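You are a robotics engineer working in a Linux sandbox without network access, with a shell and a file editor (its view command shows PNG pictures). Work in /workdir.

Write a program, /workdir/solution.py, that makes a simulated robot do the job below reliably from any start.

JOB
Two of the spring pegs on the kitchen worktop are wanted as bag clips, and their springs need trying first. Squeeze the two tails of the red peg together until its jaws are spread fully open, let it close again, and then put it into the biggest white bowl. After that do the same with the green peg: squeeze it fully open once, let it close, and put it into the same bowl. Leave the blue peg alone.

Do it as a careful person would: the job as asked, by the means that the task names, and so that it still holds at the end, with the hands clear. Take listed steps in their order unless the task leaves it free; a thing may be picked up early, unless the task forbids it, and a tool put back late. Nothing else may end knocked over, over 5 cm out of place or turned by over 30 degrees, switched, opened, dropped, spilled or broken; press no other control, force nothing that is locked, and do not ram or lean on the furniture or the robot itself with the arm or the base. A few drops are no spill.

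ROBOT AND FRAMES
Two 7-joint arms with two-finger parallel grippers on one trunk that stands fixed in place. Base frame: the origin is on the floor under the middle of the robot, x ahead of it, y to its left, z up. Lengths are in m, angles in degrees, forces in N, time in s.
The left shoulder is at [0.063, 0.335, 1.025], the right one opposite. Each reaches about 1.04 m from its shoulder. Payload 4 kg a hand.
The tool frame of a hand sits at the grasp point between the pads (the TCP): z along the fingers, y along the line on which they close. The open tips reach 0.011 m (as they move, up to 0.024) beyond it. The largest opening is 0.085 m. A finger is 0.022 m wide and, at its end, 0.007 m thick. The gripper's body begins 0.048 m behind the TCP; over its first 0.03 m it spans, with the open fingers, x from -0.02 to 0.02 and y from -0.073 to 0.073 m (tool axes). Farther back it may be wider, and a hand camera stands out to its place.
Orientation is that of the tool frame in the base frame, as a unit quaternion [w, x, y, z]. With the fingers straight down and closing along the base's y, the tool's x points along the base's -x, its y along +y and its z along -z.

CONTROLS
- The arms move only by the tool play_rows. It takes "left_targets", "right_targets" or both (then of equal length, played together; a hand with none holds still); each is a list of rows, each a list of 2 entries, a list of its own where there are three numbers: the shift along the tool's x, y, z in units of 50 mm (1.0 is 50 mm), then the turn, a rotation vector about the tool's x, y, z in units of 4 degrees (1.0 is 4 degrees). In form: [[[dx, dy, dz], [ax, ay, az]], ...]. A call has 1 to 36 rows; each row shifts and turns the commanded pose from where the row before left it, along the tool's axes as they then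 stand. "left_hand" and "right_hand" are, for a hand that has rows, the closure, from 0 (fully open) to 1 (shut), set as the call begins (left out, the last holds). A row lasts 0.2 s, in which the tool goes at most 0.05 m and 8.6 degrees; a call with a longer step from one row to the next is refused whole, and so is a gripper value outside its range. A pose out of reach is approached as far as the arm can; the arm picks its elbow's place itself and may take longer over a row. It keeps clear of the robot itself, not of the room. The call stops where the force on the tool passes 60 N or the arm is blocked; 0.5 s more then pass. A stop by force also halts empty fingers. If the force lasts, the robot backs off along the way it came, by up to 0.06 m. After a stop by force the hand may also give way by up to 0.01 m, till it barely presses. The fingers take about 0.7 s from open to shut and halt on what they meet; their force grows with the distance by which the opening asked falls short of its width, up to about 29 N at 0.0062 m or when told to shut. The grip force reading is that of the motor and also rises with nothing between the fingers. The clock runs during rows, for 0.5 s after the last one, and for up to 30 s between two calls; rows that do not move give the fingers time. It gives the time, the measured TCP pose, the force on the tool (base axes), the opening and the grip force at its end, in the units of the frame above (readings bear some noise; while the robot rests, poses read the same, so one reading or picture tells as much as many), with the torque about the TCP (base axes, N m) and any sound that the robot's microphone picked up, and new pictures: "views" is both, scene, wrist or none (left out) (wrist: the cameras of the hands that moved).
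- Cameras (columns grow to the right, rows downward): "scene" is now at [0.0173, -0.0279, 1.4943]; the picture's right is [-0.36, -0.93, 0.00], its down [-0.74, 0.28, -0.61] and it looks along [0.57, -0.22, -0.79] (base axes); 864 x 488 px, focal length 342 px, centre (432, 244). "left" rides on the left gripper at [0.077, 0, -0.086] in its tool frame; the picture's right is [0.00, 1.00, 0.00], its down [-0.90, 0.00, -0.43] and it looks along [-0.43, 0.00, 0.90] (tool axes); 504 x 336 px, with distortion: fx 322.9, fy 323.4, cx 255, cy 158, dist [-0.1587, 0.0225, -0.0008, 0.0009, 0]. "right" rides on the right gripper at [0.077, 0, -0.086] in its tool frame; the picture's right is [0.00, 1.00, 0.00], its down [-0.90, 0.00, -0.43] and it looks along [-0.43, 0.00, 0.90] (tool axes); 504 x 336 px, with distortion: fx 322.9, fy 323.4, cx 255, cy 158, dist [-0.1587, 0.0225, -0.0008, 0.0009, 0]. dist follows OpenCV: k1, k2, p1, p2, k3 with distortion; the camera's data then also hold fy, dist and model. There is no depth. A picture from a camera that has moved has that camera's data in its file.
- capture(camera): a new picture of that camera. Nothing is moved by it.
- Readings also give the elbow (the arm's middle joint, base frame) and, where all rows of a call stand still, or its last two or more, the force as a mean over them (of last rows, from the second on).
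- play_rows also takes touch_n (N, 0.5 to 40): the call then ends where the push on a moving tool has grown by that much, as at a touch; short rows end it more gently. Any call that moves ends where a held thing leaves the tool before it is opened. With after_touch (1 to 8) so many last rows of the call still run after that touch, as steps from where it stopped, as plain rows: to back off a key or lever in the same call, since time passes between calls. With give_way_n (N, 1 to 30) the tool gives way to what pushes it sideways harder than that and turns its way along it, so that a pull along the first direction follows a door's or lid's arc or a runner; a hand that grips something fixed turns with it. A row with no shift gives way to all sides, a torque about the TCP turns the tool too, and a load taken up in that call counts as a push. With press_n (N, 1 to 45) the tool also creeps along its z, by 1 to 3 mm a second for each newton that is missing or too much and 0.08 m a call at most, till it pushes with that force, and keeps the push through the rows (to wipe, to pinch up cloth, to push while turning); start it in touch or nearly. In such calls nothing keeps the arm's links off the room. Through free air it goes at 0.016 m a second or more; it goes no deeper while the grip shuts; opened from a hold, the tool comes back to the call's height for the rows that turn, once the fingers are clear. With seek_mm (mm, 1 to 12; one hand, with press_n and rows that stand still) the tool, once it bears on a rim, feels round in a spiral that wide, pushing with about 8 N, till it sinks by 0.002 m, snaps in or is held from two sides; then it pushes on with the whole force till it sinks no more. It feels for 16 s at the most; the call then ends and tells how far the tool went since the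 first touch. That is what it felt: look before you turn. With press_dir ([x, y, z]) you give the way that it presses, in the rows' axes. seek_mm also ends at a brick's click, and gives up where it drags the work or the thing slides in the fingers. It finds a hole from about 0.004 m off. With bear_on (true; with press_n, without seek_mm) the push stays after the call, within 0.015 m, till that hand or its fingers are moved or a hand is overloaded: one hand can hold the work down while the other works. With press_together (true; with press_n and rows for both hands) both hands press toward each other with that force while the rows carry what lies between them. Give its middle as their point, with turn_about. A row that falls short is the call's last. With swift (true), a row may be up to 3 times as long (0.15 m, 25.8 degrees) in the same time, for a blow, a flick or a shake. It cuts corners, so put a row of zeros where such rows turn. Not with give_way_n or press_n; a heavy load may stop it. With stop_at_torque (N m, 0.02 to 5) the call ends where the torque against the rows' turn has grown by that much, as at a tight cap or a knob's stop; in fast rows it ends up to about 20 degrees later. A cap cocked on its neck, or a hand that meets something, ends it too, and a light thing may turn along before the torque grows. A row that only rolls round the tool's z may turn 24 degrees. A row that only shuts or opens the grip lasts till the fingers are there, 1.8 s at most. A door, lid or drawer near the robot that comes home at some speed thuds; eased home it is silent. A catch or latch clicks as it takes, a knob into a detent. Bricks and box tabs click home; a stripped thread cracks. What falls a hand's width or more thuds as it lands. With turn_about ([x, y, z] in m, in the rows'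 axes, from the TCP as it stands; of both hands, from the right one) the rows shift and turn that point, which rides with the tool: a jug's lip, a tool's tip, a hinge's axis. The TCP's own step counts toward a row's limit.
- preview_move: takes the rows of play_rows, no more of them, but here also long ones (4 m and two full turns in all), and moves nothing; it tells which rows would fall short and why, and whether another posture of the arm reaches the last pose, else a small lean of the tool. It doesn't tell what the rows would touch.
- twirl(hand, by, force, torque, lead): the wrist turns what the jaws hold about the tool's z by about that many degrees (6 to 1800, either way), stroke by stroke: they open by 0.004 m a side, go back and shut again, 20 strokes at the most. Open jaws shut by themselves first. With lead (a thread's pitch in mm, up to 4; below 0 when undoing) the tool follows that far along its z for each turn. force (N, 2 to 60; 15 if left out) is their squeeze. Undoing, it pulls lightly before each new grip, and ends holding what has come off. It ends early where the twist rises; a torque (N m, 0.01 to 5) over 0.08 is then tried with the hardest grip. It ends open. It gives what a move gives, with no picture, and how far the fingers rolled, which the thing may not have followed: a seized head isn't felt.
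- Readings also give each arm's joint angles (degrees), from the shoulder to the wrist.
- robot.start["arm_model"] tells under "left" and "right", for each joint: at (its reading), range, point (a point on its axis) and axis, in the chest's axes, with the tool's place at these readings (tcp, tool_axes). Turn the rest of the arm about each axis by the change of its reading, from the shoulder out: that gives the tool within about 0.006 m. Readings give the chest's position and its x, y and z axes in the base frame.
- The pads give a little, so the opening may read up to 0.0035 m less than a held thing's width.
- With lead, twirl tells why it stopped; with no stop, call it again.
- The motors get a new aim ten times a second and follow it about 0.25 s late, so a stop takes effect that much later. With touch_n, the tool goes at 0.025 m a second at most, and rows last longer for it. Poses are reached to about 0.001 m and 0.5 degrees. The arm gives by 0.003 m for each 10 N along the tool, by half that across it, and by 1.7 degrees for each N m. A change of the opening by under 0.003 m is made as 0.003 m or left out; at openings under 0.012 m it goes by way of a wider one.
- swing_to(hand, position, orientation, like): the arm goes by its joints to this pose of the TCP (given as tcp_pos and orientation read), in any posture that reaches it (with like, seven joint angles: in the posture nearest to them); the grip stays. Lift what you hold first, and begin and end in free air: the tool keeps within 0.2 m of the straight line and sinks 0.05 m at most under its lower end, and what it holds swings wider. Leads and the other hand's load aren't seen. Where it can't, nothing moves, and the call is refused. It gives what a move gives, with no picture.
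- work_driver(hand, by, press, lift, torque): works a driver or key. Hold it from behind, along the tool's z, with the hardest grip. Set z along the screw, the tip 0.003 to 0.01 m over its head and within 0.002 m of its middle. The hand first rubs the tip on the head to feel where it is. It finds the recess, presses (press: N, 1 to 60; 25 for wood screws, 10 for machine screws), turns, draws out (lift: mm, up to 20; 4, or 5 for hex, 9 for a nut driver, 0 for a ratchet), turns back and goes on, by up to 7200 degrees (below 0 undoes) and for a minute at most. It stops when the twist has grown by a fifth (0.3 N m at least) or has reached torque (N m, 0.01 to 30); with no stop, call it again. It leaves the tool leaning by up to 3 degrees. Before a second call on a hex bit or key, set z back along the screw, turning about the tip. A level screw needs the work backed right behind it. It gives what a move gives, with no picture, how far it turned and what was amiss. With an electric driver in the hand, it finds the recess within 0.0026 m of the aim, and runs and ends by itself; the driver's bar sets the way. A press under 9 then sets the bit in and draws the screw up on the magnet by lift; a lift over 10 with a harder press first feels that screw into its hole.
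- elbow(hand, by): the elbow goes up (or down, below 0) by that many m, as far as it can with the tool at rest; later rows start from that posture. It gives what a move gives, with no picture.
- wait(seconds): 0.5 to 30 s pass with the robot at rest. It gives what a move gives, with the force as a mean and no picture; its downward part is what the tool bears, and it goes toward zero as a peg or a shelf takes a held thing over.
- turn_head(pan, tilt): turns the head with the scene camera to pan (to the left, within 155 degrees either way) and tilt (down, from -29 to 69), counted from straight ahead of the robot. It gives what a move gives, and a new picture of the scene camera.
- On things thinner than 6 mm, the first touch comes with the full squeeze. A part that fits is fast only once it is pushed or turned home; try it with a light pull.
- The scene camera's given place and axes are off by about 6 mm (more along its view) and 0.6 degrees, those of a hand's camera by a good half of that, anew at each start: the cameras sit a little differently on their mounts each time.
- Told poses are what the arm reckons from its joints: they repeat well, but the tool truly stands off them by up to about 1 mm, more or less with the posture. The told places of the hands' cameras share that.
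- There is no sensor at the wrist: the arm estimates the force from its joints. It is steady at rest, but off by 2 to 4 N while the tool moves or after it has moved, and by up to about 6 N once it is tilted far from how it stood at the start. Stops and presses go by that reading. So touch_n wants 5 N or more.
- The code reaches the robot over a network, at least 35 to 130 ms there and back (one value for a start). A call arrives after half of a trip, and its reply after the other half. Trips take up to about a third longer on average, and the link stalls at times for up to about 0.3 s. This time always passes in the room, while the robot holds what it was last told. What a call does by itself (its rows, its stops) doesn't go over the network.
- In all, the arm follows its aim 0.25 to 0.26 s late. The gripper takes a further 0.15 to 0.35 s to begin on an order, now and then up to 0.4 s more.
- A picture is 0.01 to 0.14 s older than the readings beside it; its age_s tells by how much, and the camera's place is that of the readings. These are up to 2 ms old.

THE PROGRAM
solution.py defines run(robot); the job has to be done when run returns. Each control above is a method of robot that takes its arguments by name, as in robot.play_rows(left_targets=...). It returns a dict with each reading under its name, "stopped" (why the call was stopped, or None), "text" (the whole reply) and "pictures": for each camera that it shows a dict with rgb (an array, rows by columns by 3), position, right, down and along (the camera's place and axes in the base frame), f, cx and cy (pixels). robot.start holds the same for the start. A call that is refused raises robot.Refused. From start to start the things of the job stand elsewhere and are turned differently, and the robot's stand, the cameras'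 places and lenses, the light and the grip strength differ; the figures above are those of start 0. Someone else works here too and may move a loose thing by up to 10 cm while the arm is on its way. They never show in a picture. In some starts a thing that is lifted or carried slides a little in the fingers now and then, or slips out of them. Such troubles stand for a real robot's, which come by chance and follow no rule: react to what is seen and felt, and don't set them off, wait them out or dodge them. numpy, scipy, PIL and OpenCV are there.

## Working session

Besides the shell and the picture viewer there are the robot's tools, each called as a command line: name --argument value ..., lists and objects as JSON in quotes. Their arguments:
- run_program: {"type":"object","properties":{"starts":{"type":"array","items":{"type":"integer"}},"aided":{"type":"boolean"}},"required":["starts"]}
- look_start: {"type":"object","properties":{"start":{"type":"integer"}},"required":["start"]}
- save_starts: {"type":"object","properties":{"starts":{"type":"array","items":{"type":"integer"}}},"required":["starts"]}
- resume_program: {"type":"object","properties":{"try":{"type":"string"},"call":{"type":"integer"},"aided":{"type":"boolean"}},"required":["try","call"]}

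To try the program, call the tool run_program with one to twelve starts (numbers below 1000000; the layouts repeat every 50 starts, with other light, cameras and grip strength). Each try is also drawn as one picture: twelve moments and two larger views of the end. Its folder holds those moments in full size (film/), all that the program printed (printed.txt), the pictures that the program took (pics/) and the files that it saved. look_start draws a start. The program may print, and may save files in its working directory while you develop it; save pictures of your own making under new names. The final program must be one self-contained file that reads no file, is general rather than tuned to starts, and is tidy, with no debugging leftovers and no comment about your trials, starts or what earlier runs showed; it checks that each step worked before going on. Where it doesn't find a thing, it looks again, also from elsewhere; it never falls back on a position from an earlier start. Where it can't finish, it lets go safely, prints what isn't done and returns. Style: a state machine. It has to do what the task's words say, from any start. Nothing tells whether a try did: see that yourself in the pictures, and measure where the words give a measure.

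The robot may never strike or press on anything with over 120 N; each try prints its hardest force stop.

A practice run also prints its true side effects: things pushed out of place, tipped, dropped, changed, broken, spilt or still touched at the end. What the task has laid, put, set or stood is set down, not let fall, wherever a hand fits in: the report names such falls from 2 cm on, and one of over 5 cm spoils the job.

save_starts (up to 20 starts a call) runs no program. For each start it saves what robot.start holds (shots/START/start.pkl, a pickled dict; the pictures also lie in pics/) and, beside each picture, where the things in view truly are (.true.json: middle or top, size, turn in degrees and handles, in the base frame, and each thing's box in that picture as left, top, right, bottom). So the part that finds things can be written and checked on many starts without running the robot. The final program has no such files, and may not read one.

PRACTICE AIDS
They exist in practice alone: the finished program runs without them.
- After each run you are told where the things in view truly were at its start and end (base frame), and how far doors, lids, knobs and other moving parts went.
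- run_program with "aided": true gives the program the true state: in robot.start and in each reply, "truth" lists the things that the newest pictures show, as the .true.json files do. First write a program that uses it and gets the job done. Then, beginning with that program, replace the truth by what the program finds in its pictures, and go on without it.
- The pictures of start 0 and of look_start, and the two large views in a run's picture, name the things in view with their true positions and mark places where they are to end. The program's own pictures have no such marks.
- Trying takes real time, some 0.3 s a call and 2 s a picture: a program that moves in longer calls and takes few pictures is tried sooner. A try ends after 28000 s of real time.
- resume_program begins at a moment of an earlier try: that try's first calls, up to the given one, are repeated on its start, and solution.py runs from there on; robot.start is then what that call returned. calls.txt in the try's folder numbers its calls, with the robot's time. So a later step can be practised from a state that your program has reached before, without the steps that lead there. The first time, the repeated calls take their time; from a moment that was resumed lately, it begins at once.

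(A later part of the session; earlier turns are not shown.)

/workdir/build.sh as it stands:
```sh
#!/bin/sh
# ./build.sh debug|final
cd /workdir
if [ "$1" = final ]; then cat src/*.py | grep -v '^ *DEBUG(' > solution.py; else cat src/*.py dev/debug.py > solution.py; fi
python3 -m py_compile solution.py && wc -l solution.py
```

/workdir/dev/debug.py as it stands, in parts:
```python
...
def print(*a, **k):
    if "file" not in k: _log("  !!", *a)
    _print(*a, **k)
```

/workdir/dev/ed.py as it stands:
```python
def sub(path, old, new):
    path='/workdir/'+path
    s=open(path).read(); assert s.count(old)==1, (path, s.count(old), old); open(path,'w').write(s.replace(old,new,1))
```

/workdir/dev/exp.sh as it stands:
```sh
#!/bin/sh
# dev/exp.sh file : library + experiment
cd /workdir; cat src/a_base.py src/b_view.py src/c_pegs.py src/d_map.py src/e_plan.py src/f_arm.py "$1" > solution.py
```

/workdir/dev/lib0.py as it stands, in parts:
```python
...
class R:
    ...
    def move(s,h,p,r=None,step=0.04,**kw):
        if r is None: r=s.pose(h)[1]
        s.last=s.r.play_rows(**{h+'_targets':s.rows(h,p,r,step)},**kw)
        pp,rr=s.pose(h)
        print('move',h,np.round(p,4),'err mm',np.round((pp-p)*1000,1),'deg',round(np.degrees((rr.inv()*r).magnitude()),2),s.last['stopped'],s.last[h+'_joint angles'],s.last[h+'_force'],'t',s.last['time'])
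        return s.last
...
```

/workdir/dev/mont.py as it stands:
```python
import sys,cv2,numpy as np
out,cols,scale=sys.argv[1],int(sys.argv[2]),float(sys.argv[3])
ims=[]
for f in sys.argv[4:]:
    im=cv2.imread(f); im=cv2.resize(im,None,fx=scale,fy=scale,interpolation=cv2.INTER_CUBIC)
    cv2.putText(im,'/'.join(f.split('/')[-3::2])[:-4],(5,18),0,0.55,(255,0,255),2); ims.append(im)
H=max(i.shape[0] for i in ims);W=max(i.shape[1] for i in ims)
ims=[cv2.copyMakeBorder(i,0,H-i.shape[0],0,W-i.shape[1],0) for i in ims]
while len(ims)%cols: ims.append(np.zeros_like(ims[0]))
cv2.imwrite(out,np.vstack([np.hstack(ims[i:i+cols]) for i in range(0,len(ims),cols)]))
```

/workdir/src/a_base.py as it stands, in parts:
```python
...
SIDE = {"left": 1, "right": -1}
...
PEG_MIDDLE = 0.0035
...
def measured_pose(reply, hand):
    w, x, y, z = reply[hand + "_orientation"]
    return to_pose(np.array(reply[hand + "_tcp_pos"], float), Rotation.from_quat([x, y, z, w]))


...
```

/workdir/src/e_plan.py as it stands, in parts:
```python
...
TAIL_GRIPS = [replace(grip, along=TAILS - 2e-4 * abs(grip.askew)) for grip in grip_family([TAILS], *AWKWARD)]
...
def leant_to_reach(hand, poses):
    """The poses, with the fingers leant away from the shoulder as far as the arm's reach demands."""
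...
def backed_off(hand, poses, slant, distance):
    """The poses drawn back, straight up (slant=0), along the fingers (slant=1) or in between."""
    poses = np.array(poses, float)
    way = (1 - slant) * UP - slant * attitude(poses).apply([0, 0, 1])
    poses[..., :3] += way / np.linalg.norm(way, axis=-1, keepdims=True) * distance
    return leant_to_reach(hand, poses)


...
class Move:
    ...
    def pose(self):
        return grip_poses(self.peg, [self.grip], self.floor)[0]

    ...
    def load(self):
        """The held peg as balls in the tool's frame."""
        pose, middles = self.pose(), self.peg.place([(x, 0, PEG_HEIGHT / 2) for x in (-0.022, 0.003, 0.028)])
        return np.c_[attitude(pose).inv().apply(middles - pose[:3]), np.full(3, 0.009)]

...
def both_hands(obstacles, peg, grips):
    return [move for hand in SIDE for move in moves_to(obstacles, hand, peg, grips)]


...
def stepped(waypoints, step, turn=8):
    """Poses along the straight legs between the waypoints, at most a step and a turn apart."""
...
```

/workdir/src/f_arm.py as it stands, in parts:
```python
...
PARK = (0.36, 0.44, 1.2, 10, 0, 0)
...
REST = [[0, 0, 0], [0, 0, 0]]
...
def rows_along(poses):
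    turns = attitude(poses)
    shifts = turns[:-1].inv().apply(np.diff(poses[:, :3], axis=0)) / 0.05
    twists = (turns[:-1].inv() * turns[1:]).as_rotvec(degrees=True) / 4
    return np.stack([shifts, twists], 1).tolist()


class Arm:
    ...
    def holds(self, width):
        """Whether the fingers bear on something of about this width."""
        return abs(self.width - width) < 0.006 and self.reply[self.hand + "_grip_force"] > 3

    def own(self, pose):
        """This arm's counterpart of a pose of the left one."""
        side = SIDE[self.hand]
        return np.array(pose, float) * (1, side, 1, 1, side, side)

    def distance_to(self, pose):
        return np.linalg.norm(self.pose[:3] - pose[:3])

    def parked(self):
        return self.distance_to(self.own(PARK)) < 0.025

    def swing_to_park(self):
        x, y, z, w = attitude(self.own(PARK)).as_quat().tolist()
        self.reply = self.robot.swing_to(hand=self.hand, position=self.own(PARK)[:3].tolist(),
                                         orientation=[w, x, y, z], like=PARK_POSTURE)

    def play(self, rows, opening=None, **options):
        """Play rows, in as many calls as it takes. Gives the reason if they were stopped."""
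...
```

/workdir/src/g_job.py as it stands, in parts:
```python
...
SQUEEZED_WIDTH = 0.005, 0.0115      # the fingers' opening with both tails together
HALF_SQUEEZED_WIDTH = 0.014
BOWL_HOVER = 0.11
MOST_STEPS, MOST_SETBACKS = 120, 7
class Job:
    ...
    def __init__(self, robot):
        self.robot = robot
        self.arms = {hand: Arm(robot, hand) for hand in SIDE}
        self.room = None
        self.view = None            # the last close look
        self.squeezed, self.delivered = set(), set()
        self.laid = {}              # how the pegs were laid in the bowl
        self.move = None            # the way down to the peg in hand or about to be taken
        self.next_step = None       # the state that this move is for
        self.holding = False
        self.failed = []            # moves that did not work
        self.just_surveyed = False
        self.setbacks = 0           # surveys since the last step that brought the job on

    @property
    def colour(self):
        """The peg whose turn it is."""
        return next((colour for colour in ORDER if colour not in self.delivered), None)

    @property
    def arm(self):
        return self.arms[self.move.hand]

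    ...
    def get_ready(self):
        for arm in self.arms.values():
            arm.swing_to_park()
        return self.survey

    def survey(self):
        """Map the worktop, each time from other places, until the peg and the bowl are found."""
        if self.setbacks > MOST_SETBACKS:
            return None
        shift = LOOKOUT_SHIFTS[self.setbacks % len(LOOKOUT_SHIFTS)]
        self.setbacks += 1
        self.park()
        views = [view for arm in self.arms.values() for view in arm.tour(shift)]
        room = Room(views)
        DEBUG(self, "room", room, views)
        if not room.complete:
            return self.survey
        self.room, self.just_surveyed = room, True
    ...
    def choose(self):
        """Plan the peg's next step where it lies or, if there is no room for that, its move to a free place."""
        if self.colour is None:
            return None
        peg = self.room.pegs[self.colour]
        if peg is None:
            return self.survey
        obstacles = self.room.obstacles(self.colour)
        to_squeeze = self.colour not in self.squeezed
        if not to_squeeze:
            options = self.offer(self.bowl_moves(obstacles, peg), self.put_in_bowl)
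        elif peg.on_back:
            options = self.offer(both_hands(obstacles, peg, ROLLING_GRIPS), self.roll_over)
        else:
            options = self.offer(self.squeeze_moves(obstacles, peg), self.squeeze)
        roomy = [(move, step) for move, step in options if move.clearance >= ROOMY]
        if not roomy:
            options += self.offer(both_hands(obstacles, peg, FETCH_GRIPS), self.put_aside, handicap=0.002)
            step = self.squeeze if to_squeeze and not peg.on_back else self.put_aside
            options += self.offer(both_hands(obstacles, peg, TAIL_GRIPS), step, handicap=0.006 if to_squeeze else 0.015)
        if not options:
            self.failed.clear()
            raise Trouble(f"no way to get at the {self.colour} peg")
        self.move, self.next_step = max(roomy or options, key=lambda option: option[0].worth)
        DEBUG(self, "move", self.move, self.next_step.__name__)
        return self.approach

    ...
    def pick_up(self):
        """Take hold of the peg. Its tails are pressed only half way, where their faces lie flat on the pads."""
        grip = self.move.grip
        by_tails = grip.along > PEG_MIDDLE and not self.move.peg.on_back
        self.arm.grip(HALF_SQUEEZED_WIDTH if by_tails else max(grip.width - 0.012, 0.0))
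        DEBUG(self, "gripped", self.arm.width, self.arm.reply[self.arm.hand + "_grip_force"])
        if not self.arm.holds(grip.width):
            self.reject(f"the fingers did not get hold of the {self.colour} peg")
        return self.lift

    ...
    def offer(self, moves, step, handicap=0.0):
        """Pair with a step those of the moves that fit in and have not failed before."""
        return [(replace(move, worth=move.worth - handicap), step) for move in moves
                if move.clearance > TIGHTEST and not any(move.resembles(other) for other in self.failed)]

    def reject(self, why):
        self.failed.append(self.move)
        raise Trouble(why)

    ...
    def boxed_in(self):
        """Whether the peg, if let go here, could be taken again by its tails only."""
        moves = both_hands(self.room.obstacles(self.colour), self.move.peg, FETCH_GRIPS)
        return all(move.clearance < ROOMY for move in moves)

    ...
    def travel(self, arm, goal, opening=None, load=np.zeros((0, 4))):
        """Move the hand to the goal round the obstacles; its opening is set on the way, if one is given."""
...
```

```bash
cd /workdir && tail -22 runs/037_start157/calls.txt | tr '\n' ';'; ls runs/037_start157/pics | tail -8; cat > dev/e9.py <<'E'

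def run(robot):
    for h in SIDE:
        print(h, measured_pose(robot.start,h).round(3).tolist(), robot.start[h+'_joint angles'], robot.start[h+'_elbow'])
    print(robot.start['text'][:500])
    a=Arm(robot,'right')
    rows=rows_along(stepped([a.pose,a.own(PARK)],0.05))
    print(robot.preview_move(right_targets=rows))
    a.swing_to_park(); print(a.pose.round(3).tolist(), a.reply['right_joint angles'], a.reply['stopped'])
E
dev/exp.sh dev/e9.py
```

```text
53 116.8 s play_rows;54 118.1 s play_rows;55 119.6 s play_rows;56 121.1 s play_rows;57 122.7 s play_rows;58 124.5 s play_rows;59 125.9 s play_rows;60 127.4 s play_rows;61 128.8 s play_rows;62 131.1 s play_rows;63 132.8 s play_rows;64 134.9 s play_rows;65 136.2 s play_rows;66 139.6 s play_rows;67 141.1 s play_rows;68 141.3 s preview_move;69 141.4 s preview_move;70 141.5 s preview_move;71 141.6 s preview_move;72 141.8 s preview_move;73 141.9 s preview_move;74 142.0 s preview_move;083_right.json
083_right.png
084_right.json
084_right.png
085_right.json
085_right.png
087_right.json
087_right.png
```

resume_program --try "037_start157" --call 67

```text
start 157: the program ran to its end; ended at 152 s after 2 calls; force stops 0; side effects: none; picture: runs/038_start157/film.png
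truly, at the start (base frame, m): first peg lever middle [0.826, 0.223, 0.915], turned to -0.0 degrees (shut 0.0, open 24.0); clothes peg middle [0.82, 0.231, 0.915], turned 47.0 degrees; noodle bowl middle [0.676, -0.177, 0.946], turned 94.0 degrees; fifth peg lever middle [0.565, 0.281, 0.915], turned to -0.0 degrees (shut 0.0, open 24.0); clothes peg middle [0.554, 0.281, 0.915], turned 98.0 degrees; clothes peg middle [0.589, 0.014, 0.915], turned 180.0 degrees; fourth peg lever middle [0.591, 0.025, 0.915], turned to -0.0 degrees (shut 0.0, open 24.0); dish sponge middle [0.595, 0.4, 0.925]; dipping dish middle [0.63, 0.25, 0.927], turned 180.0 degrees; dipping sauce bottle lid middle [0.75, 0.25, 1.073], turned -90.0 degrees; green scouring sponge middle [0.595, 0.58, 0.922]; dipping sauce bottle middle [0.75, 0.25, 0.994], turned -90.0 degrees; mango cube middle [0.662, -0.364, 0.925], turned -171.0 degrees; steamer switch middle [0.827, 0.04, 0.945], slid to -0.0 (shut 0.0, open 0.002)
truly, at the end (base frame, m): first peg lever middle [0.612, 0.119, 0.915], turned to -0.0 degrees (shut 0.0, open 24.0); clothes peg middle [0.604, 0.126, 0.916], turned 60.0 degrees; noodle bowl middle [0.676, -0.177, 0.946], turned 94.0 degrees; fifth peg lever middle [0.565, 0.281, 0.915], turned to -0.0 degrees (shut 0.0, open 24.0); clothes peg middle [0.554, 0.281, 0.915], turned 98.0 degrees; dish sponge middle [0.595, 0.4, 0.925]; green scouring sponge middle [0.595, 0.58, 0.922]; mango cube middle [0.663, -0.399, 0.925], turned -176.0 degrees; mango cube middle [0.662, -0.364, 0.925], turned -171.0 degrees; dipping dish middle [0.63, 0.25, 0.927], turned 180.0 degrees; mango plate middle [0.68, -0.38, 0.919], turned 171.0 degrees; mango cube middle [0.699, -0.399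, 0.925], turned 180.0 degrees; mango cube middle [0.7, -0.362, 0.925], turned -169.0 degrees
truly, parts that move: first peg lever turns from 0 (shut) to 24 (open) degrees: -0 at the start, -0 to -0 on the way, -0 at the end; fifth peg lever turns from 0 (shut) to 24 (open) degrees: -0 at the start, -0 to -0 on the way, -0 at the end; fourth peg lever turns from 0 (shut) to 24 (open) degrees: -0 at the start, -0 to -0 on the way, -0 at the end; steamer switch slides from 0 (shut) to 2 (open) mm: -0 at the start, -0 to -0 on the way, -0 at the end; blender speed dial turns from 0 (shut) to 120 (open) degrees: 0 at the start, 0 to 0 on the way, 0 at the end
left [0.36, 0.441, 1.2, 10.099, 0.094, -0.23] [-145.4, 6.9, -126.6, 82.9, 2.3, 91.7, 19.7] [0.0139, 0.343, 1.4431]
right [0.589, -0.142, 1.201, 30.995, 4.939, 11.326] [-155.3, -12.6, -174.2, 72.1, -175.5, -64.5, 171.2] [0.1359, -0.275, 1.4349]
time: 141.1
left_tcp_pos: [0.3605, 0.4409, 1.2001]
left_orientation: [-0.001, 0.996, -0.002, 0.088]
left_force: [0.8, 0.2, 0.2]
left_torque: [-0.08, 0.09, -0.05]
left_width: 0.0851
left_grip_force: 0.1
left_joint angles: [-145.4, 6.9, -126.6, 82.9, 2.3, 91.7, 19.7]
left_elbow: [0.0139, 0.343, 1.4431]
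right_tcp_pos: [0.5891, -0.1417, 1.2006]
right_orientation: [-0.016, 0.958, 0.095, 0.27]
right_force: [0.8, 0.6, -0.9]
right_torque: [0.01, -0.02, -0.02]
right_width: 0.0848
right_grip_force: 0.0
ri
{'stopped': None, 'text': 'right hand would fall short: row 1, 2, 3, 4, 5, 6, 7, 8 (row 1: joint 3, 5 at its end (1 is at the shoulder); short by 0.02 m and 2.0 degrees; another posture of the arm reaches the last pose)', 'right hand would fall short': 'row 1, 2, 3, 4, 5, 6, 7, 8 (row 1: joint 3, 5 at its end (1 is at the shoulder); short by 0.02 m and 2.0 degrees; another posture of the arm reaches the last pose)', 'pictures': {}}
[0.36, -0.44, 1.2, 9.984, -0.219, 0.115] [-24.7, -5.3, -0.5, 84.1, -4.0, 92.0, 23.8] None
```

```bash
cd /workdir && python3 - <<'E'
import pickle,glob,re,numpy as np
s=pickle.load(open(sorted(glob.glob('shots/*/start.pkl'))[0],'rb'))
m=s['arm_model']['left']; print(m.keys() if isinstance(m,dict) else type(m))
J=m['joints'] if 'joints' in m else m
print([j['range'] for j in J] if isinstance(J,list) else J)
A=[];N=[]
for f in glob.glob('runs/0[23]*/log.txt'):
    for l in open(f):
        if k:=re.search(r'joints (\[.*\])',l): A.append(eval(k[1])); N.append(f[5:-8])
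A=np.array(A); print(len(A)); print(np.percentile(A,[0,1,5,50,95,99,100],axis=0).round())
print(sorted({n for n,a in zip(N,A) if abs(a[4])>100 or a[5]<10}))
print(sorted({n for n,a in zip(N,A) if abs(a[0])>165 or abs(a[2])>165}))
E
grep -l "no way there\|fell short" runs/0[23]*/log.txt
```

```text
dict_keys(['at', 'range', 'point', 'axis', 'slides', 'tcp', 'tool_axes'])
{'at': [31.42, 10.41, -7.61, 68.07, 1.33, 101.6, 141.36], 'range': [[-175.0, 175.0], [-126.0, 126.0], [-175.0, 175.0], [2.0, 145.0], [-175.0, 175.0], [-117.0, 117.0], [-175.0, 175.0]], 'point': [[0.06, 0.33, -0.1284], [0.0628, 0.3346, 0.0], [0.0986, 0.3202, 0.2069], [0.127, 0.2954, 0.414], [0.2825, 0.163, 0.4561], [0.3635, 0.0981, 0.4774], [0.3633, 0.0978, 0.3099]], 'axis': [[0.0, 0.0, -1.0], [0.5213, 0.8534, 0.0], [0.1543, -0.0942, 0.9835], [0.6279, 0.7779, -0.0239], [0.7653, -0.6115, 0.2011], [0.6244, 0.7811, -0.0013], [-0.0007, -0.0011, -1.0]], 'slides': [False, False, False, False, False, False, False], 'tcp': [0.3632, 0.0976, 0.1679], 'tool_axes': [[-1.0, 0.0001, 0.0007], [0.0001, 1.0, -0.0011], [-0.0007, -0.0011, -1.0]]}
782
[[-171.  -93. -176.   17. -134.  -20. -133.]
 [-165.  -66. -152.   19.  -88.   10.  -77.]
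 [-157.  -61. -149.   21.  -67.   38.  -53.]
 [-141.  -51. -138.   41.  -32.   92.   20.]
 [ -16.   43.  -70.   94.   29.  105.  104.]
 [  31.   60.  -39.  115.   57.  109.  128.]
 [  46.   64.  -12.  122.   82.  112.  134.]]
['020_start5', '022_start57', '024_start55', '027_start31', '033_start155', '037_start157']
['020_start5', '022_start2', '025_start25', '026_start27', '026_start31', '027_start31', '033_start155']
runs/037_start157/log.txt
```

```bash
cd /workdir && grep -E "gripped|between#|spread#|!!" runs/037_start119/log.txt | sed -n 4,22p | cut -c1-110; grep -n "" runs/037_start119/calls.txt | awk '$2>180 && $2<200 || $2>255 && $2<268' | tr '\n' ';' | sed 's/ s play_rows//g'; python3 - <<'E'
import glob,json,os
fs=sorted(glob.glob('/workdir/runs/037_start119/pics/*.png'))
import numpy as np
out=[]
for f in fs:
    j=json.load(open(f[:-4]+'.json'))
    if j['position'][2]<1.09: out.append(f)
print([os.path.basename(f)[:5] for f in out])
os.system('python3 dev/mont.py dev/m0.png 4 0.62 '+' '.join(out[4:16]))
E
```

```text
  between#5 w 0.0313 f 0.1 spr 0.0 fit 0.92 vis 1.00 shift 1.3
  between#6 w 0.0313 f 0.0 spr 0.0 fit 0.87 vis 0.92 shift 3.6
  spread#7 w 0.0104 f 24.7 spr 10.1 fit 0.85 vis 0.19 shift 3.7
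  gripped 0.0151 9.4
  !! Trouble: the left arm was stopped: stopped in row 1 (left hand): the held thing left the tool; the comman
  between#9 w 0.0316 f 0.1 spr 0.0 fit 0.90 vis 0.99 shift 1.9
  between#10 w 0.0316 f 0.0 spr 0.0 fit 0.87 vis 0.98 shift 4.4
  gripped 0.0191 7.0
  !! Trouble: the fingers did not get hold of the red peg
  between#12 w 0.0304 f 0.1 spr 0.0 fit 0.90 vis 0.94 shift 0.9
  between#13 w 0.0304 f 0.0 spr 0.0 fit 0.86 vis 0.92 shift 2.3
  gripped 0.0171 8.2
  !! Trouble: the right arm was stopped: stopped in row 1 (right hand): the held thing left the tool; the comm
  between#15 w 0.0249 f 0.0 spr 0.0 fit 0.00 vis 0.00 shift 0.0
  between#16 w 0.0249 f 0.1 spr 0.0 fit 0.00 vis 0.00 shift 0.0
  gripped 0.0136 25.4
  between#21 w 0.0264 f 0.0 spr 0.0 fit 0.95 vis 1.00 shift 0.5
  between#22 w 0.0264 f 0.1 spr 0.0 fit 0.92 vis 1.00 shift 1.0
  gripped 0.0139 24.6
78:78 180.3;79:79 182.3;80:80 183.1;81:81 184.6;82:82 185.9;83:83 186.8;84:84 188.3;85:85 189.1;86:86 190.4;87:87 192.3;88:88 195.4;89:89 196.2 s preview_move;90:90 197.1;91:91 197.3 s preview_move;115:115 255.9;116:116 256.7;117:117 258.2;118:118 259.4;119:119 260.2;120:120 262.4;121:121 263.8;122:122 266.2;123:123 266.5 s preview_move;['035_l', '105_l', '108_l', '110_l', '146_r', '150_r', '182_r', '185_r', '216_l', '219_l', '222_l', '230_l', '235_l', '264_r', '267_r', '289_l', '292_l', '299_l', '310_l', '314_l', '316_l', '325_l', '328_l']
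```

View /workdir/dev/m0.png

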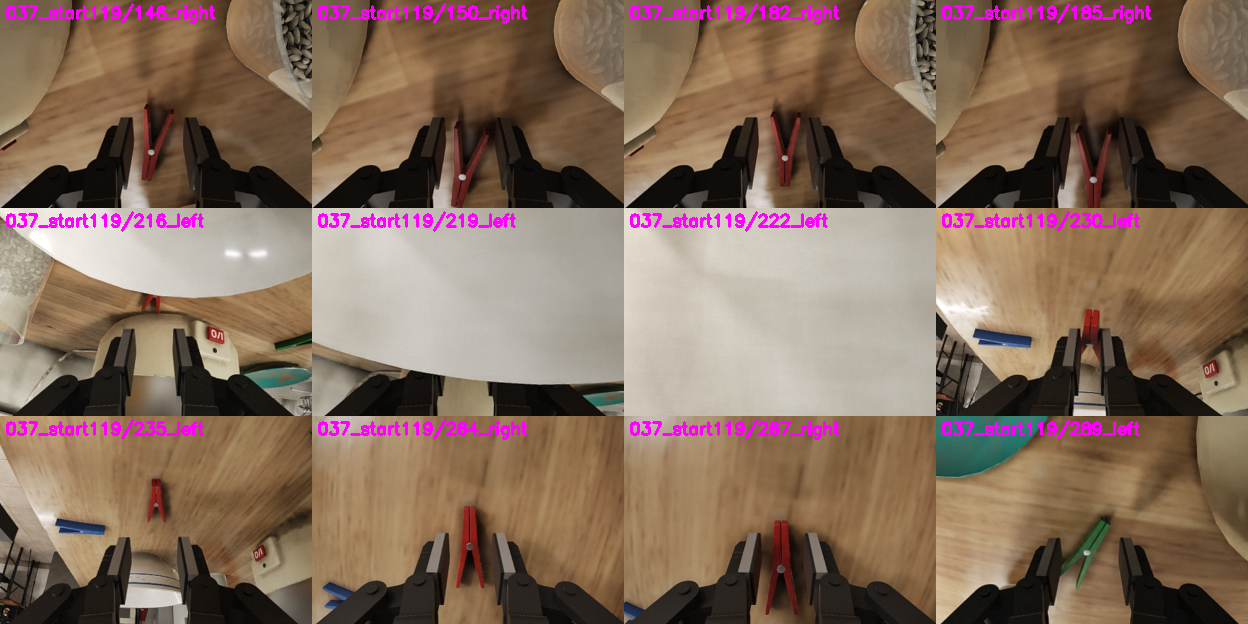

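```bash
cd /workdir && cat > dev/e9.py <<'E'

def run(robot):
    a=Arm(robot,'left'); a.mount_error=np.zeros(3)
    def say(t): print(t,a.reply['stopped'],a.width,a.reply['left_grip_force'],a.pose.round(3).tolist())
    say('start'); p=a.pose.copy()
    goal=backed_off('left',p,1.0,0.085)+[0.03,0,0,0,0,0]
    for k in range(1,4):
        a.play(rows_along(stepped([a.pose,p+(goal-p)*k/3],0.01)),views='wrist'); say(k)
    for k in range(5):
        a.play([REST]*3,views='wrist'); say('rest')
E
dev/exp.sh dev/e9.py
```

```text
(no output)
```

resume_program --try "037_start119" --call 87

```text
start 119: the program ran to its end; ended at 204 s after 8 calls; force stops 0; side effects: peg was dropped, not set down; clothes peg was let fall 6 cm into its place; picture: runs/039_start119/film.png
truly, at the start (base frame, m): first peg lever middle [0.637, 0.029, 0.915], turned to -0.0 degrees (shut 0.0, open 24.0); clothes peg middle [0.637, 0.039, 0.915], turned 9.0 degrees; noodle bowl middle [0.627, -0.094, 0.946], turned -94.0 degrees; fifth peg lever middle [0.774, 0.2, 0.915], turned to -0.0 degrees (shut 0.0, open 24.0); clothes peg middle [0.768, 0.191, 0.915], turned 158.0 degrees; dipping dish middle [0.58, 0.25, 0.927], turned 180.0 degrees; dipping sauce bottle lid middle [0.7, 0.25, 1.073], turned -90.0 degrees; dish sponge middle [0.545, 0.4, 0.925]; clothes peg middle [0.539, 0.014, 0.915], turned 180.0 degrees; fourth peg lever middle [0.541, 0.025, 0.915], turned to -0.0 degrees (shut 0.0, open 24.0); dipping sauce bottle middle [0.7, 0.25, 0.994], turned -90.0 degrees; mango cube middle [0.612, -0.363, 0.925], turned -171.0 degrees
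truly, at the end (base frame, m): first peg lever middle [0.716, 0.045, 0.922], turned to -0.0 degrees (shut 0.0, open 24.0); clothes peg middle [0.718, 0.047, 0.912], turned 43.0 degrees; noodle bowl middle [0.626, -0.094, 0.946], turned -95.0 degrees; fifth peg lever middle [0.774, 0.2, 0.915], turned to -0.0 degrees (shut 0.0, open 24.0); clothes peg middle [0.768, 0.191, 0.915], turned 158.0 degrees; steamer switch middle [0.777, 0.04, 0.945], slid to -0.0 (shut 0.0, open 0.002); steamer tier middle [0.89, 0.04, 1.033], turned -90.0 degrees; rice cup middle [0.8, -0.18, 0.953], turned -167.0 degrees; steamer lid middle [0.89, 0.04, 1.099], turned -90.0 degrees; electric steamer middle [0.888, 0.04, 0.953], turned -90.0 degrees; clothes peg middle [0.539, 0.014, 0.915], turned 180.0 degrees; fourth peg lever middle [0.541, 0.025, 0.915], turned to -0.0 degrees (shut 0.0, open 24.0); electric steamer cord middle [1.007, -0.107, 0.989]; dipping sauce bottle middle [0.7, 0.25, 0.994], turned -90.0 degrees; dipping sauce bottle lid middle [0.7, 0.25, 1.073], turned -90.0 degrees; blender cord middle [0.995, -0.245, 0.991]
truly, parts that move: first peg lever turns from 0 (shut) to 24 (open) degrees: -0 at the start, -0 to 24 on the way, -0 at the end; fifth peg lever turns from 0 (shut) to 24 (open) degrees: -0 at the start, -0 to -0 on the way, -0 at the end; fourth peg lever turns from 0 (shut) to 24 (open) degrees: -0 at the start, -0 to -0 on the way, -0 at the end; steamer switch slides from 0 (shut) to 2 (open) mm: -0 at the start, -0 to -0 on the way, -0 at the end
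start None 0.0151 9.0 [0.739, -0.031, 0.94, 20.188, 5.271, -2.797]
1 None 0.0116 14.8 [0.74, -0.034, 0.967, 20.892, 4.846, -3.15]
2 stopped in row 3 (left hand): the held thing left the tool; the commanded pose is now the measured one 0.0145 0.1 [0.74, -0.036, 0.992, 21.089, 4.349, -2.683]
3 None 0.0145 0.2 [0.738, -0.038, 1.019, 22.471, 3.488, -2.806]
rest None 0.0145 0.1 [0.738, -0.038, 1.018, 22.474, 3.604, -2.806]
rest None 0.0145 0.0 [0.738, -0.038, 1.018, 22.586, 3.6, -2.806]
rest None 0.0145 0.0 [0.738, -0.038, 1.018, 22.586, 3.6, -2.806]
rest None 0.0145 0.0 [0.738, -0.038, 1.018, 22.586, 3.6, -2.806]
rest None 0.0145 0.0 [0.738, -0.038, 1.018, 22.586, 3.6, -2.806]
```

```bash
cd /workdir && python3 - <<'E'
exec(open('/workdir/dev/ed.py').read())
sub('src/g_job.py', "HALF_SQUEEZED_WIDTH = 0.014\n", "SAFE_TAIL_WIDTH = 0.0082            # under this, they hold only the tails' very ends\n")
sub('src/g_job.py', '''        self.setbacks = 0
        return self.let_close

    def let_close(self):
        """Open the fingers. A peg that is hard to get at is then taken along to a free place at once."""
        self.arm.grip(self.move.grip.opening)
        if self.move.grip.askew or self.boxed_in():
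            self.next_step = self.put_aside
            return self.pick_up
''', '''        self.setbacks = 0
        if self.arm.width > SAFE_TAIL_WIDTH and (self.move.grip.askew or self.boxed_in()):
            self.next_step = self.put_aside
            return self.lift
        return self.let_close

    def let_close(self):
        self.arm.grip(self.move.grip.opening)
''')
sub('src/g_job.py', '''        """Take hold of the peg. Its tails are pressed only half way, where their faces lie flat on the pads."""
        grip = self.move.grip
        by_tails = grip.along > PEG_MIDDLE and not self.move.peg.on_back
        self.arm.grip(HALF_SQUEEZED_WIDTH if by_tails else max(grip.width - 0.012, 0.0))
''', '''        grip = self.move.grip
        self.arm.grip(max(grip.width - 0.012, 0.0))
''')
sub('src/g_job.py', '''        if not self.arm.holds(grip.width):
            self.reject(f"the fingers did not get hold''', '''        if not self.arm.holds(grip.width) or self.arm.width < SAFE_TAIL_WIDTH:
            self.reject(f"the fingers did not get hold''')
sub('src/g_job.py', '''            step = self.squeeze if to_squeeze and not peg.on_back else self.put_aside
            options += self.offer(both_hands(obstacles, peg, TAIL_GRIPS), step, handicap=0.006 if to_squeeze else 0.015)
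''', '''            by_tails = both_hands(obstacles, peg, TAIL_GRIPS)
            if peg.on_back:
                options += self.offer(by_tails, self.put_aside, handicap=0.006)
            elif to_squeeze:
                options += self.offer(by_tails, self.squeeze, handicap=0.006)
            else:
                options += self.offer(by_tails, self.put_aside, handicap=0.025)
''')
sub('src/g_job.py', '''        for arm in self.arms.values():
            if arm is not but and not arm.parked():
                self.travel(arm, arm.own(PARK))
''', '''        for arm in self.arms.values():
            if arm is not but and not arm.parked():
                self.withdraw(arm)
            if arm is not but and arm.wound_up():
                arm.swing_to_park()

    def withdraw(self, arm):
        """Take the hand to its parking place; if the joints can't follow that way, by a swing from free air."""
        try:
            self.travel(arm, arm.own(PARK))
        except Trouble:
            free_air = np.r_[min(arm.pose[0], 0.55), arm.pose[1], PARK[2], arm.pose[3:]]
            if arm.distance_to(free_air) > 0.05:
                self.travel(arm, leant_to_reach(arm.hand, free_air))
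            arm.swing_to_park()
''')
sub('src/f_arm.py', '''    def swing_to_park(self):''', '''    def wound_up(self):
        """Whether one of the rolling joints has come near its end."""
        return max(abs(angle) for angle in self.reply[self.hand + "_joint angles"]) > 155

    def swing_to_park(self):''')
E
python3 - <<'E'
import pickle,glob,re,numpy as np
# joints seen in parked idle arms
A=[]
for f in sorted(glob.glob('/workdir/runs/03[467]*/look*.pkl')):
    r,h=pickle.load(open(f,'rb'))[:2]; o='left' if h=='right' else 'right'
    A.append(r[o+'_joint angles'])
A=np.array(A); print(np.percentile(A,[0,5,50,95,100],axis=0).round(), (abs(A).max(1)>155).mean())
E
./build.sh debug; cat src/*.py | awk 'length>120'
```

```text
[[-151.  -26. -130.   82. -149. -101.   -5.]
 [-149.   -9. -129.   82.  -13.   91.    3.]
 [-134.    8. -120.   83.    5.   92.   16.]
 [ -97.   17.  -58.   83.   16.   95.   36.]
 [ -80.   30.  -47.   83.   22.  105.  163.]] 0.0030303030303030303
1411 solution.py
```

```bash
cd /workdir && python3 - <<'E'
exec(open('/workdir/dev/ed.py').read())
sub('src/f_arm.py', '''        """Whether one of the rolling joints has come near its end."""
        return max(abs(angle) for angle in self.reply[self.hand + "_joint angles"]) > 155
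''', '''        """Whether a joint has come near its end, or the wrist has flipped over."""
        angles = self.reply[self.hand + "_joint angles"]
        return np.abs(angles).max() > 160 or angles[5] < 0
''')
E
./build.sh debug
```

```text
1412 solution.py
```

run_program --starts '[157,119,355,405]'

```text
start 157: the program ran to its end; ended at 392 s after 213 calls; force stops 0; side effects: none; picture: runs/040_start157/film.png
truly, at the start (base frame, m): first peg lever middle [0.826, 0.223, 0.915], turned to -0.0 degrees (shut 0.0, open 24.0); clothes peg middle [0.82, 0.231, 0.915], turned 47.0 degrees; noodle bowl middle [0.676, -0.177, 0.946], turned 94.0 degrees; fifth peg lever middle [0.565, 0.281, 0.915], turned to -0.0 degrees (shut 0.0, open 24.0); clothes peg middle [0.554, 0.281, 0.915], turned 98.0 degrees; clothes peg middle [0.589, 0.014, 0.915], turned 180.0 degrees; fourth peg lever middle [0.591, 0.025, 0.915], turned to -0.0 degrees (shut 0.0, open 24.0); dish sponge middle [0.595, 0.4, 0.925]; dipping dish middle [0.63, 0.25, 0.927], turned 180.0 degrees; dipping sauce bottle lid middle [0.75, 0.25, 1.073], turned -90.0 degrees; green scouring sponge middle [0.595, 0.58, 0.922]; dipping sauce bottle middle [0.75, 0.25, 0.994], turned -90.0 degrees; mango cube middle [0.662, -0.364, 0.925], turned -171.0 degrees; steamer switch middle [0.827, 0.04, 0.945], slid to -0.0 (shut 0.0, open 0.002)
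truly, at the end (base frame, m): first peg lever middle [0.675, -0.183, 0.919], turned to -0.0 degrees (shut 0.0, open 24.0); clothes peg middle [0.677, -0.173, 0.919], turned 1.0 degrees; noodle bowl middle [0.676, -0.177, 0.946], turned 94.0 degrees; fifth peg lever middle [0.679, -0.173, 0.93], turned to -0.0 degrees (shut 0.0, open 24.0); clothes peg middle [0.67, -0.179, 0.93], turned 140.0 degrees; dish sponge middle [0.595, 0.4, 0.925]; green scouring sponge middle [0.595, 0.58, 0.922]; mango cube middle [0.663, -0.399, 0.925], turned -176.0 degrees; mango cube middle [0.662, -0.364, 0.925], turned -171.0 degrees; dipping dish middle [0.63, 0.25, 0.927], turned 180.0 degrees; mango plate middle [0.68, -0.38, 0.919], turned 171.0 degrees; mango cube middle [0.699, -0.399, 0.925], turned 180.0 degrees; mango cube middle [0.7, -0.362, 0.925], turned -169.0 degrees
truly, parts that move: first peg lever turns from 0 (shut) to 24 (open) degrees: -0 at the start, -0 to 24 on the way, -0 at the end; fifth peg lever turns from 0 (shut) to 24 (open) degrees: -0 at the start, -0 to 24 on the way, -0 at the end; fourth peg lever turns from 0 (shut) to 24 (open) degrees: -0 at the start, -0 to -0 on the way, -0 at the end; steamer switch slides from 0 (shut) to 2 (open) mm: -0 at the start, -0 to -0 on the way, -0 at the end; blender speed dial turns from 0 (shut) to 120 (open) degrees: 0 at the start, 0 to 0 on the way, 0 at the end; blender drive turns from 0 (shut) to 180 (open) degrees: -0 at the start, -0 to -0 on the way, -0 at the end
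Trouble: it found no way there; nothing moved
Trouble: it found no way there; nothing moved
Trouble: it found no way there; nothing moved
Trouble: it found no way there; nothing moved
Trouble: it found no way there; nothing moved
Trouble: the red peg is not where it was

start 119: the program ran to its end; ended at 335 s after 175 calls; force stops 0; side effects: none; picture: runs/040_start119/film.png
truly, at the start (base frame, m): first peg lever middle [0.637, 0.029, 0.915], turned to -0.0 degrees (shut 0.0, open 24.0); clothes peg middle [0.637, 0.039, 0.915], turned 9.0 degrees; noodle bowl middle [0.627, -0.094, 0.946], turned -94.0 degrees; fifth peg lever middle [0.774, 0.2, 0.915], turned to -0.0 degrees (shut 0.0, open 24.0); clothes peg middle [0.768, 0.191, 0.915], turned 158.0 degrees; dipping dish middle [0.58, 0.25, 0.927], turned 180.0 degrees; dipping sauce bottle lid middle [0.7, 0.25, 1.073], turned -90.0 degrees; dish sponge middle [0.545, 0.4, 0.925]; clothes peg middle [0.539, 0.014, 0.915], turned 180.0 degrees; fourth peg lever middle [0.541, 0.025, 0.915], turned to -0.0 degrees (shut 0.0, open 24.0); dipping sauce bottle middle [0.7, 0.25, 0.994], turned -90.0 degrees; mango cube middle [0.612, -0.363, 0.925], turned -171.0 degrees
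truly, at the end (base frame, m): first peg lever middle [0.634, -0.09, 0.919], turned to -0.0 degrees (shut 0.0, open 24.0); clothes peg middle [0.623, -0.09, 0.919], turned 101.0 degrees; noodle bowl middle [0.627, -0.094, 0.946], turned -94.0 degrees; fifth peg lever middle [0.626, -0.087, 0.93], turned to -0.0 degrees (shut 0.0, open 24.0); clothes peg middle [0.62, -0.096, 0.93], turned 160.0 degrees; dish sponge middle [0.545, 0.4, 0.925]; green scouring sponge middle [0.545, 0.58, 0.922]; mango cube middle [0.613, -0.398, 0.925], turned -176.0 degrees; mango cube middle [0.612, -0.363, 0.925], turned -171.0 degrees; mango plate middle [0.63, -0.38, 0.919], turned 171.0 degrees; dipping dish middle [0.58, 0.25, 0.927], turned 180.0 degrees; mango cube middle [0.649, -0.399, 0.925], turned 180.0 degrees; mango cube middle [0.65, -0.362, 0.925], turned -169.0 degrees; dipping sauce bottle lid middle [0.7, 0.25, 1.073], turned -90.0 degrees; dipping sauce bottle middle [0.7, 0.25, 0.994], turned -90.0 degrees
truly, parts that move: first peg lever turns from 0 (shut) to 24 (open) degrees: -0 at the start, -0 to 24 on the way, -0 at the end; fifth peg lever turns from 0 (shut) to 24 (open) degrees: -0 at the start, -0 to 24 on the way, -0 at the end; fourth peg lever turns from 0 (shut) to 24 (open) degrees: -0 at the start, -0 to -0 on the way, -0 at the end; steamer switch slides from 0 (shut) to 2 (open) mm: -0 at the start, -0 to -0 on the way, -0 at the end; blender speed dial turns from 0 (shut) to 120 (open) degrees: 0 at the start, 0 to 0 on the way, 0 at the end; blender drive turns from 0 (shut) to 180 (open) degrees: -0 at the start, -0 to -0 on the way, -0 at the end
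Trouble: the red peg is no longer in the hand
Trouble: the green peg is not where it was

start 355: the program ran to its end; ended at 230 s after 129 calls; force stops 0; side effects: none; picture: runs/040_start355/film.png
truly, at the start (base frame, m): first peg lever middle [0.89, -0.132, 0.915], turned to -0.0 degrees (shut 0.0, open 24.0); clothes peg middle [0.892, -0.143, 0.915], turned -163.0 degrees; noodle bowl middle [0.671, -0.203, 0.946], turned 23.0 degrees; fifth peg lever middle [0.722, 0.146, 0.915], turned to -0.0 degrees (shut 0.0, open 24.0); clothes peg middle [0.724, 0.135, 0.915], turned -156.0 degrees; fourth peg lever middle [0.591, -0.025, 0.915], turned to -0.0 degrees (shut 0.0, open 24.0); clothes peg middle [0.589, -0.036, 0.915], turned -180.0 degrees; dipping dish middle [0.63, 0.2, 0.927], turned -180.0 degrees; dish sponge middle [0.595, 0.35, 0.925]; dipping sauce bottle middle [0.75, 0.2, 0.994], turned -90.0 degrees
truly, at the end (base frame, m): clothes peg middle [0.673, -0.209, 0.919], turned -162.0 degrees; noodle bowl middle [0.671, -0.203, 0.946], turned 23.0 degrees; fifth peg lever middle [0.674, -0.199, 0.93], turned to -0.0 degrees (shut 0.0, open 24.0); clothes peg middle [0.666, -0.206, 0.93], turned 140.0 degrees; dish sponge middle [0.595, 0.35, 0.925]; green scouring sponge middle [0.595, 0.53, 0.922]; mango cube middle [0.662, -0.413, 0.925], turned -171.0 degrees; mango cube middle [0.663, -0.448, 0.925], turned -176.0 degrees; mango plate middle [0.68, -0.43, 0.919], turned 171.0 degrees; mango cube middle [0.699, -0.449, 0.925], turned 180.0 degrees; mango cube middle [0.7, -0.412, 0.925], turned -169.0 degrees
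truly, parts that move: first peg lever turns from 0 (shut) to 24 (open) degrees: -0 at the start, -0 to 24 on the way, -0 at the end; fifth peg lever turns from 0 (shut) to 24 (open) degrees: -0 at the start, -0 to 24 on the way, -0 at the end; fourth peg lever turns from 0 (shut) to 24 (open) degrees: -0 at the start, -0 to -0 on the way, -0 at the end; steamer switch slides from 0 (shut) to 2 (open) mm: -0 at the start, -0 to -0 on the way, -0 at the end; blender speed dial turns from 0 (shut) to 120 (open) degrees: 0 at the start, 0 to 0 on the way, 0 at the end; blender drive turns from 0 (shut) to 180 (open) degrees: -0 at the start, -0 to -0 on the way, -0 at the end

start 405: the program ran to its end; ended at 290 s after 157 calls; force stops 0; side effects: none; picture: runs/040_start405/film.png
truly, at the start (base frame, m): first peg lever middle [0.89, -0.133, 0.915], turned to -0.0 degrees (shut 0.0, open 24.0); clothes peg middle [0.892, -0.143, 0.915], turned -163.0 degrees; noodle bowl middle [0.671, -0.203, 0.946], turned 23.0 degrees; fifth peg lever middle [0.722, 0.145, 0.915], turned to -0.0 degrees (shut 0.0, open 24.0); clothes peg middle [0.724, 0.135, 0.915], turned -157.0 degrees; clothes peg middle [0.589, -0.036, 0.915], turned 180.0 degrees; dipping dish middle [0.63, 0.2, 0.927], turned 180.0 degrees; fourth peg lever middle [0.591, -0.025, 0.915], turned to -0.0 degrees (shut 0.0, open 24.0); dish sponge middle [0.595, 0.35, 0.925]; dipping sauce bottle lid middle [0.75, 0.2, 1.073], turned -90.0 degrees; dipping sauce bottle middle [0.75, 0.2, 0.994], turned -90.0 degrees
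truly, at the end (base frame, m): first peg lever middle [0.67, -0.198, 0.919], turned to -0.0 degrees (shut 0.0, open 24.0); clothes peg middle [0.672, -0.208, 0.919], turned -161.0 degrees; noodle bowl middle [0.671, -0.203, 0.946], turned 23.0 degrees; fifth peg lever middle [0.667, -0.202, 0.93], turned to -0.0 degrees (shut 0.0, open 24.0); clothes peg middle [0.677, -0.205, 0.93], turned -100.0 degrees; dish sponge middle [0.595, 0.35, 0.925]; green scouring sponge middle [0.595, 0.53, 0.922]; mango cube middle [0.662, -0.414, 0.925], turned -171.0 degrees; mango cube middle [0.663, -0.449, 0.925], turned -176.0 degrees; mango plate middle [0.68, -0.43, 0.919], turned 171.0 degrees; mango cube middle [0.699, -0.449, 0.925], turned 180.0 degrees; mango cube middle [0.7, -0.412, 0.925], turned -169.0 degrees
truly, parts that move: first peg lever turns from 0 (shut) to 24 (open) degrees: -0 at the start, -0 to 24 on the way, -0 at the end; fifth peg lever turns from 0 (shut) to 24 (open) degrees: -0 at the start, -0 to 24 on the way, -0 at the end; fourth peg lever turns from 0 (shut) to 24 (open) degrees: -0 at the start, -0 to -0 on the way, -0 at the end; steamer switch slides from 0 (shut) to 2 (open) mm: -0 at the start, -0 to -0 on the way, -0 at the end; blender speed dial turns from 0 (shut) to 120 (open) degrees: 0 at the start, 0 to 0 on the way, 0 at the end; blender drive turns from 0 (shut) to 180 (open) degrees: -0 at the start, -0 to -0 on the way, -0 at the end
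Trouble: the green peg is not where it was
```

```bash
cd /workdir; python3 dev/brief.py runs/040_* | sed 's/ d[0-9] b([^)]*)//g; s/ lifted \[[^]]*\]//g' | cut -c1-200; grep -m1 -B6 -A16 "found no way" runs/040_start157/log.txt | cut -c1-200
```

```text
=== runs/040_start119 
[14s SURVEY] 
 put_aside l a4 t-90 p10 r0 cl19.7 @0.64,0.03,9 g62.1 aside l a4 t-90 p10 r0 cl37.3 @0.62,0.08,20 !! the red peg is no longer in the hand 
[78s SURVEY] 
 roll_over l a4 t-90 p0 r0 cl19.6 @0.62,0.07,3 BACK g61.2 aside l a4 t-90 p60 r0 cl12.0 @0.63,0.12,120 d0 
 squeeze l a32 t-180 p0 r0 cl34.4 @0.63,0.12,127 SQ(9.9,21.2,v0.85) 
 put_in_bowl l a-11 t-180 p10 r0 cl33.7 @0.63,0.12,127 g13.6 down l a-11 t-180 p10 r0 cl9.3 d1 
 put_aside l a-11 t-150 p10 r0 cl15.8 @0.78,0.20,161 !! the green peg is not where it was 
[227s SURVEY] 
 squeeze l a32 t-180 p-15 r6 cl23.2 @0.72,0.14,87 SQ(9.6,21.0,v0.84) 
 put_in_bowl l a-11 t-180 p10 r0 cl18.3 @0.72,0.13,89 g13.9 down l a-11 t-180 p10 r0 cl8.4 d9!
=== runs/040_start157 
[16s SURVEY] 
 put_aside r a-11 t20 p60 r0 cl9.5 @0.82,0.22,47 g13.1 aside r a-11 t0 p60 r0 cl13.8 @0.67,0.12,20 d1 
 squeeze l a32 t0 p0 r0 cl31.8 @0.67,0.12,18 !! it found no way there; nothing moved 
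[93s SURVEY] !! it found no way there; nothing moved 
[93s SURVEY] !! it found no way there; nothing moved 
[93s SURVEY] !! it found no way there; nothing moved 
[93s SURVEY] !! it found no way there; nothing moved 
[93s SURVEY] 
 squeeze l a32 t0 p0 r0 cl31.8 @0.67,0.12,18 !! the red peg is not where it was 
[160s SURVEY] 
 put_aside l a-11 t0 p10 r0 cl22.3 @0.64,0.16,41 g14.4 aside l a-11 t0 p10 r0 cl34.0 @0.67,0.12,20 d2 
 squeeze l a32 t0 p15 r0 cl33.6 @0.67,0.12,19 SQ(9.6,14.4,v0.29) 
 put_in_bowl r a-11 t0 p10 r0 cl33.7 @0.67,0.12,20 g14.4 down r a-11 t0 p5 r0 cl8.0 d1 
 squeeze l a32 t-180 p-5 r0 cl17.4 @0.56,0.28,101 SQ(9.6,21.7,v0.85) 
 put_aside l a4 t-98 p20 r0 cl14.2 @0.56,0.28,100 g63.2 aside l a4 t-98 p20 r0 cl24.0 @0.67,0.12,120 d1 
 put_in_bowl l a-11 t-180 p25 r0 cl30.9 @0.68,0.12,118 g14.4 down l a-11 t-180 p25 r0 cl9.9 d9!
=== runs/040_start355 
[14s SURVEY] 
 squeeze l a26 t150 p50 r0 cl0.3 @0.89,-0.14,-163 SQ(8.8,25.1,v0.61) aside l a26 t180 p50 r0 cl20.5 @0.74,-0.04,160 d1 
 put_in_bowl r a-11 t-180 p20 r0 cl21.1 @0.75,-0.04,160 g13.6 down r a-11 t-180 p20 r0 cl10.2 d1 
 squeeze l a32 t-180 p15 r6 cl14.7 @0.72,0.14,-156 SQ(8.8,19.4,v0.83) 
 put_aside r a-11 t-150 p40 r0 cl12.4 @0.73,0.14,-157 g13.6 aside r a-11 t-180 p40 r0 cl25.5 @0.68,0.07,160 d2 
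 put_in_bowl r a-11 t-180 p20 r0 cl32.2 @0.68,0.07,158 g13.6 down r a-11 t-180 p20 r0 cl10.0 d8!
=== runs/040_start405 
[14s SURVEY] 
 squeeze l a26 t150 p50 r0 cl1.6 @0.89,-0.14,-163 SQ(8.4,17.5,v0.62) aside l a26 t180 p50 r0 cl20.5 @0.74,-0.04,160 d1 
 put_in_bowl r a-11 t-180 p20 r0 cl21.1 @0.74,-0.04,160 g14.1 down r a-11 t-180 p20 r0 cl10.4 d0 
 squeeze l a32 t-180 p15 r6 cl12.5 @0.72,0.14,-157 !! the green peg is not where it was 
[149s SURVEY] 
 put_aside l a4 t98 p0 r0 cl20.5 @0.66,0.12,169 g63.2 aside l a4 t98 p0 r0 cl22.4 @0.67,0.08,-80 d0 
 squeeze r a32 t-180 p15 r0 cl33.6 @0.67,0.08,-80 SQ(10.1,23.4,v0.93) 
 put_in_bowl r a-11 t-180 p25 r0 cl30.9 @0.67,0.07,-80 g14.5 down r a-11 t-180 p25 r0 cl11.0 d8!
  down 0.0013 None 0.0131
  look ok=True surprise=0 bowl [ 0.6767 -0.1791] 0.88 red (0.6705,0.1197) yaw 17.8 spr 0.0 fit 0.96 joints [-92.1, -49.7, -114.5, 108.4, -138.7, 18.3, 95.8]
86s choose red
  squeeze: left a32 t0 p0 r0 o34 slant1.0 cl31.8 worth16.2 (0.6705,0.1197) yaw 17.8 spr 0.0 fit 0.96 [0.701, 0.129, 0.935, 0.0, -0.0, 17.794]
86s approach red
  route [[0.36, -0.44, 1.2, 10.0, -0.0, -0.0]]
  !! Trouble: it found no way there; nothing moved
93s recover red
93s survey red
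  !! Trouble: it found no way there; nothing moved
93s recover red
93s survey red
  !! Trouble: it found no way there; nothing moved
93s recover red
93s survey red
  !! Trouble: it found no way there; nothing moved
93s recover red
93s survey red
  !! Trouble: it found no way there; nothing moved
93s recover red
93s survey red
  room True ([0.6765, -0.1782], 0.0862, 0.0708) {'red': '(0.6711,0.1185) yaw 18.2 spr 0.0 fit 9.28', 'green': '(0.5603,0.2778) yaw 98.5 spr 0.0 fit 3.44', 'blue': '(0.5920,0.0181) yaw -179.8 spr 0.0 f
  tops [([0.939, 0.039], 0.55), ([0.748, 0.248], 0.68), ([0.677, -0.178], 0.86), ([0.818, 0.429], 0.41), ([0.63, 0.248], 0.95), ([0.85, -0.18], 0.61)] mount [[-3.0, 0.8, 7.2], [-3.5, 1.2, 3.7]]
```

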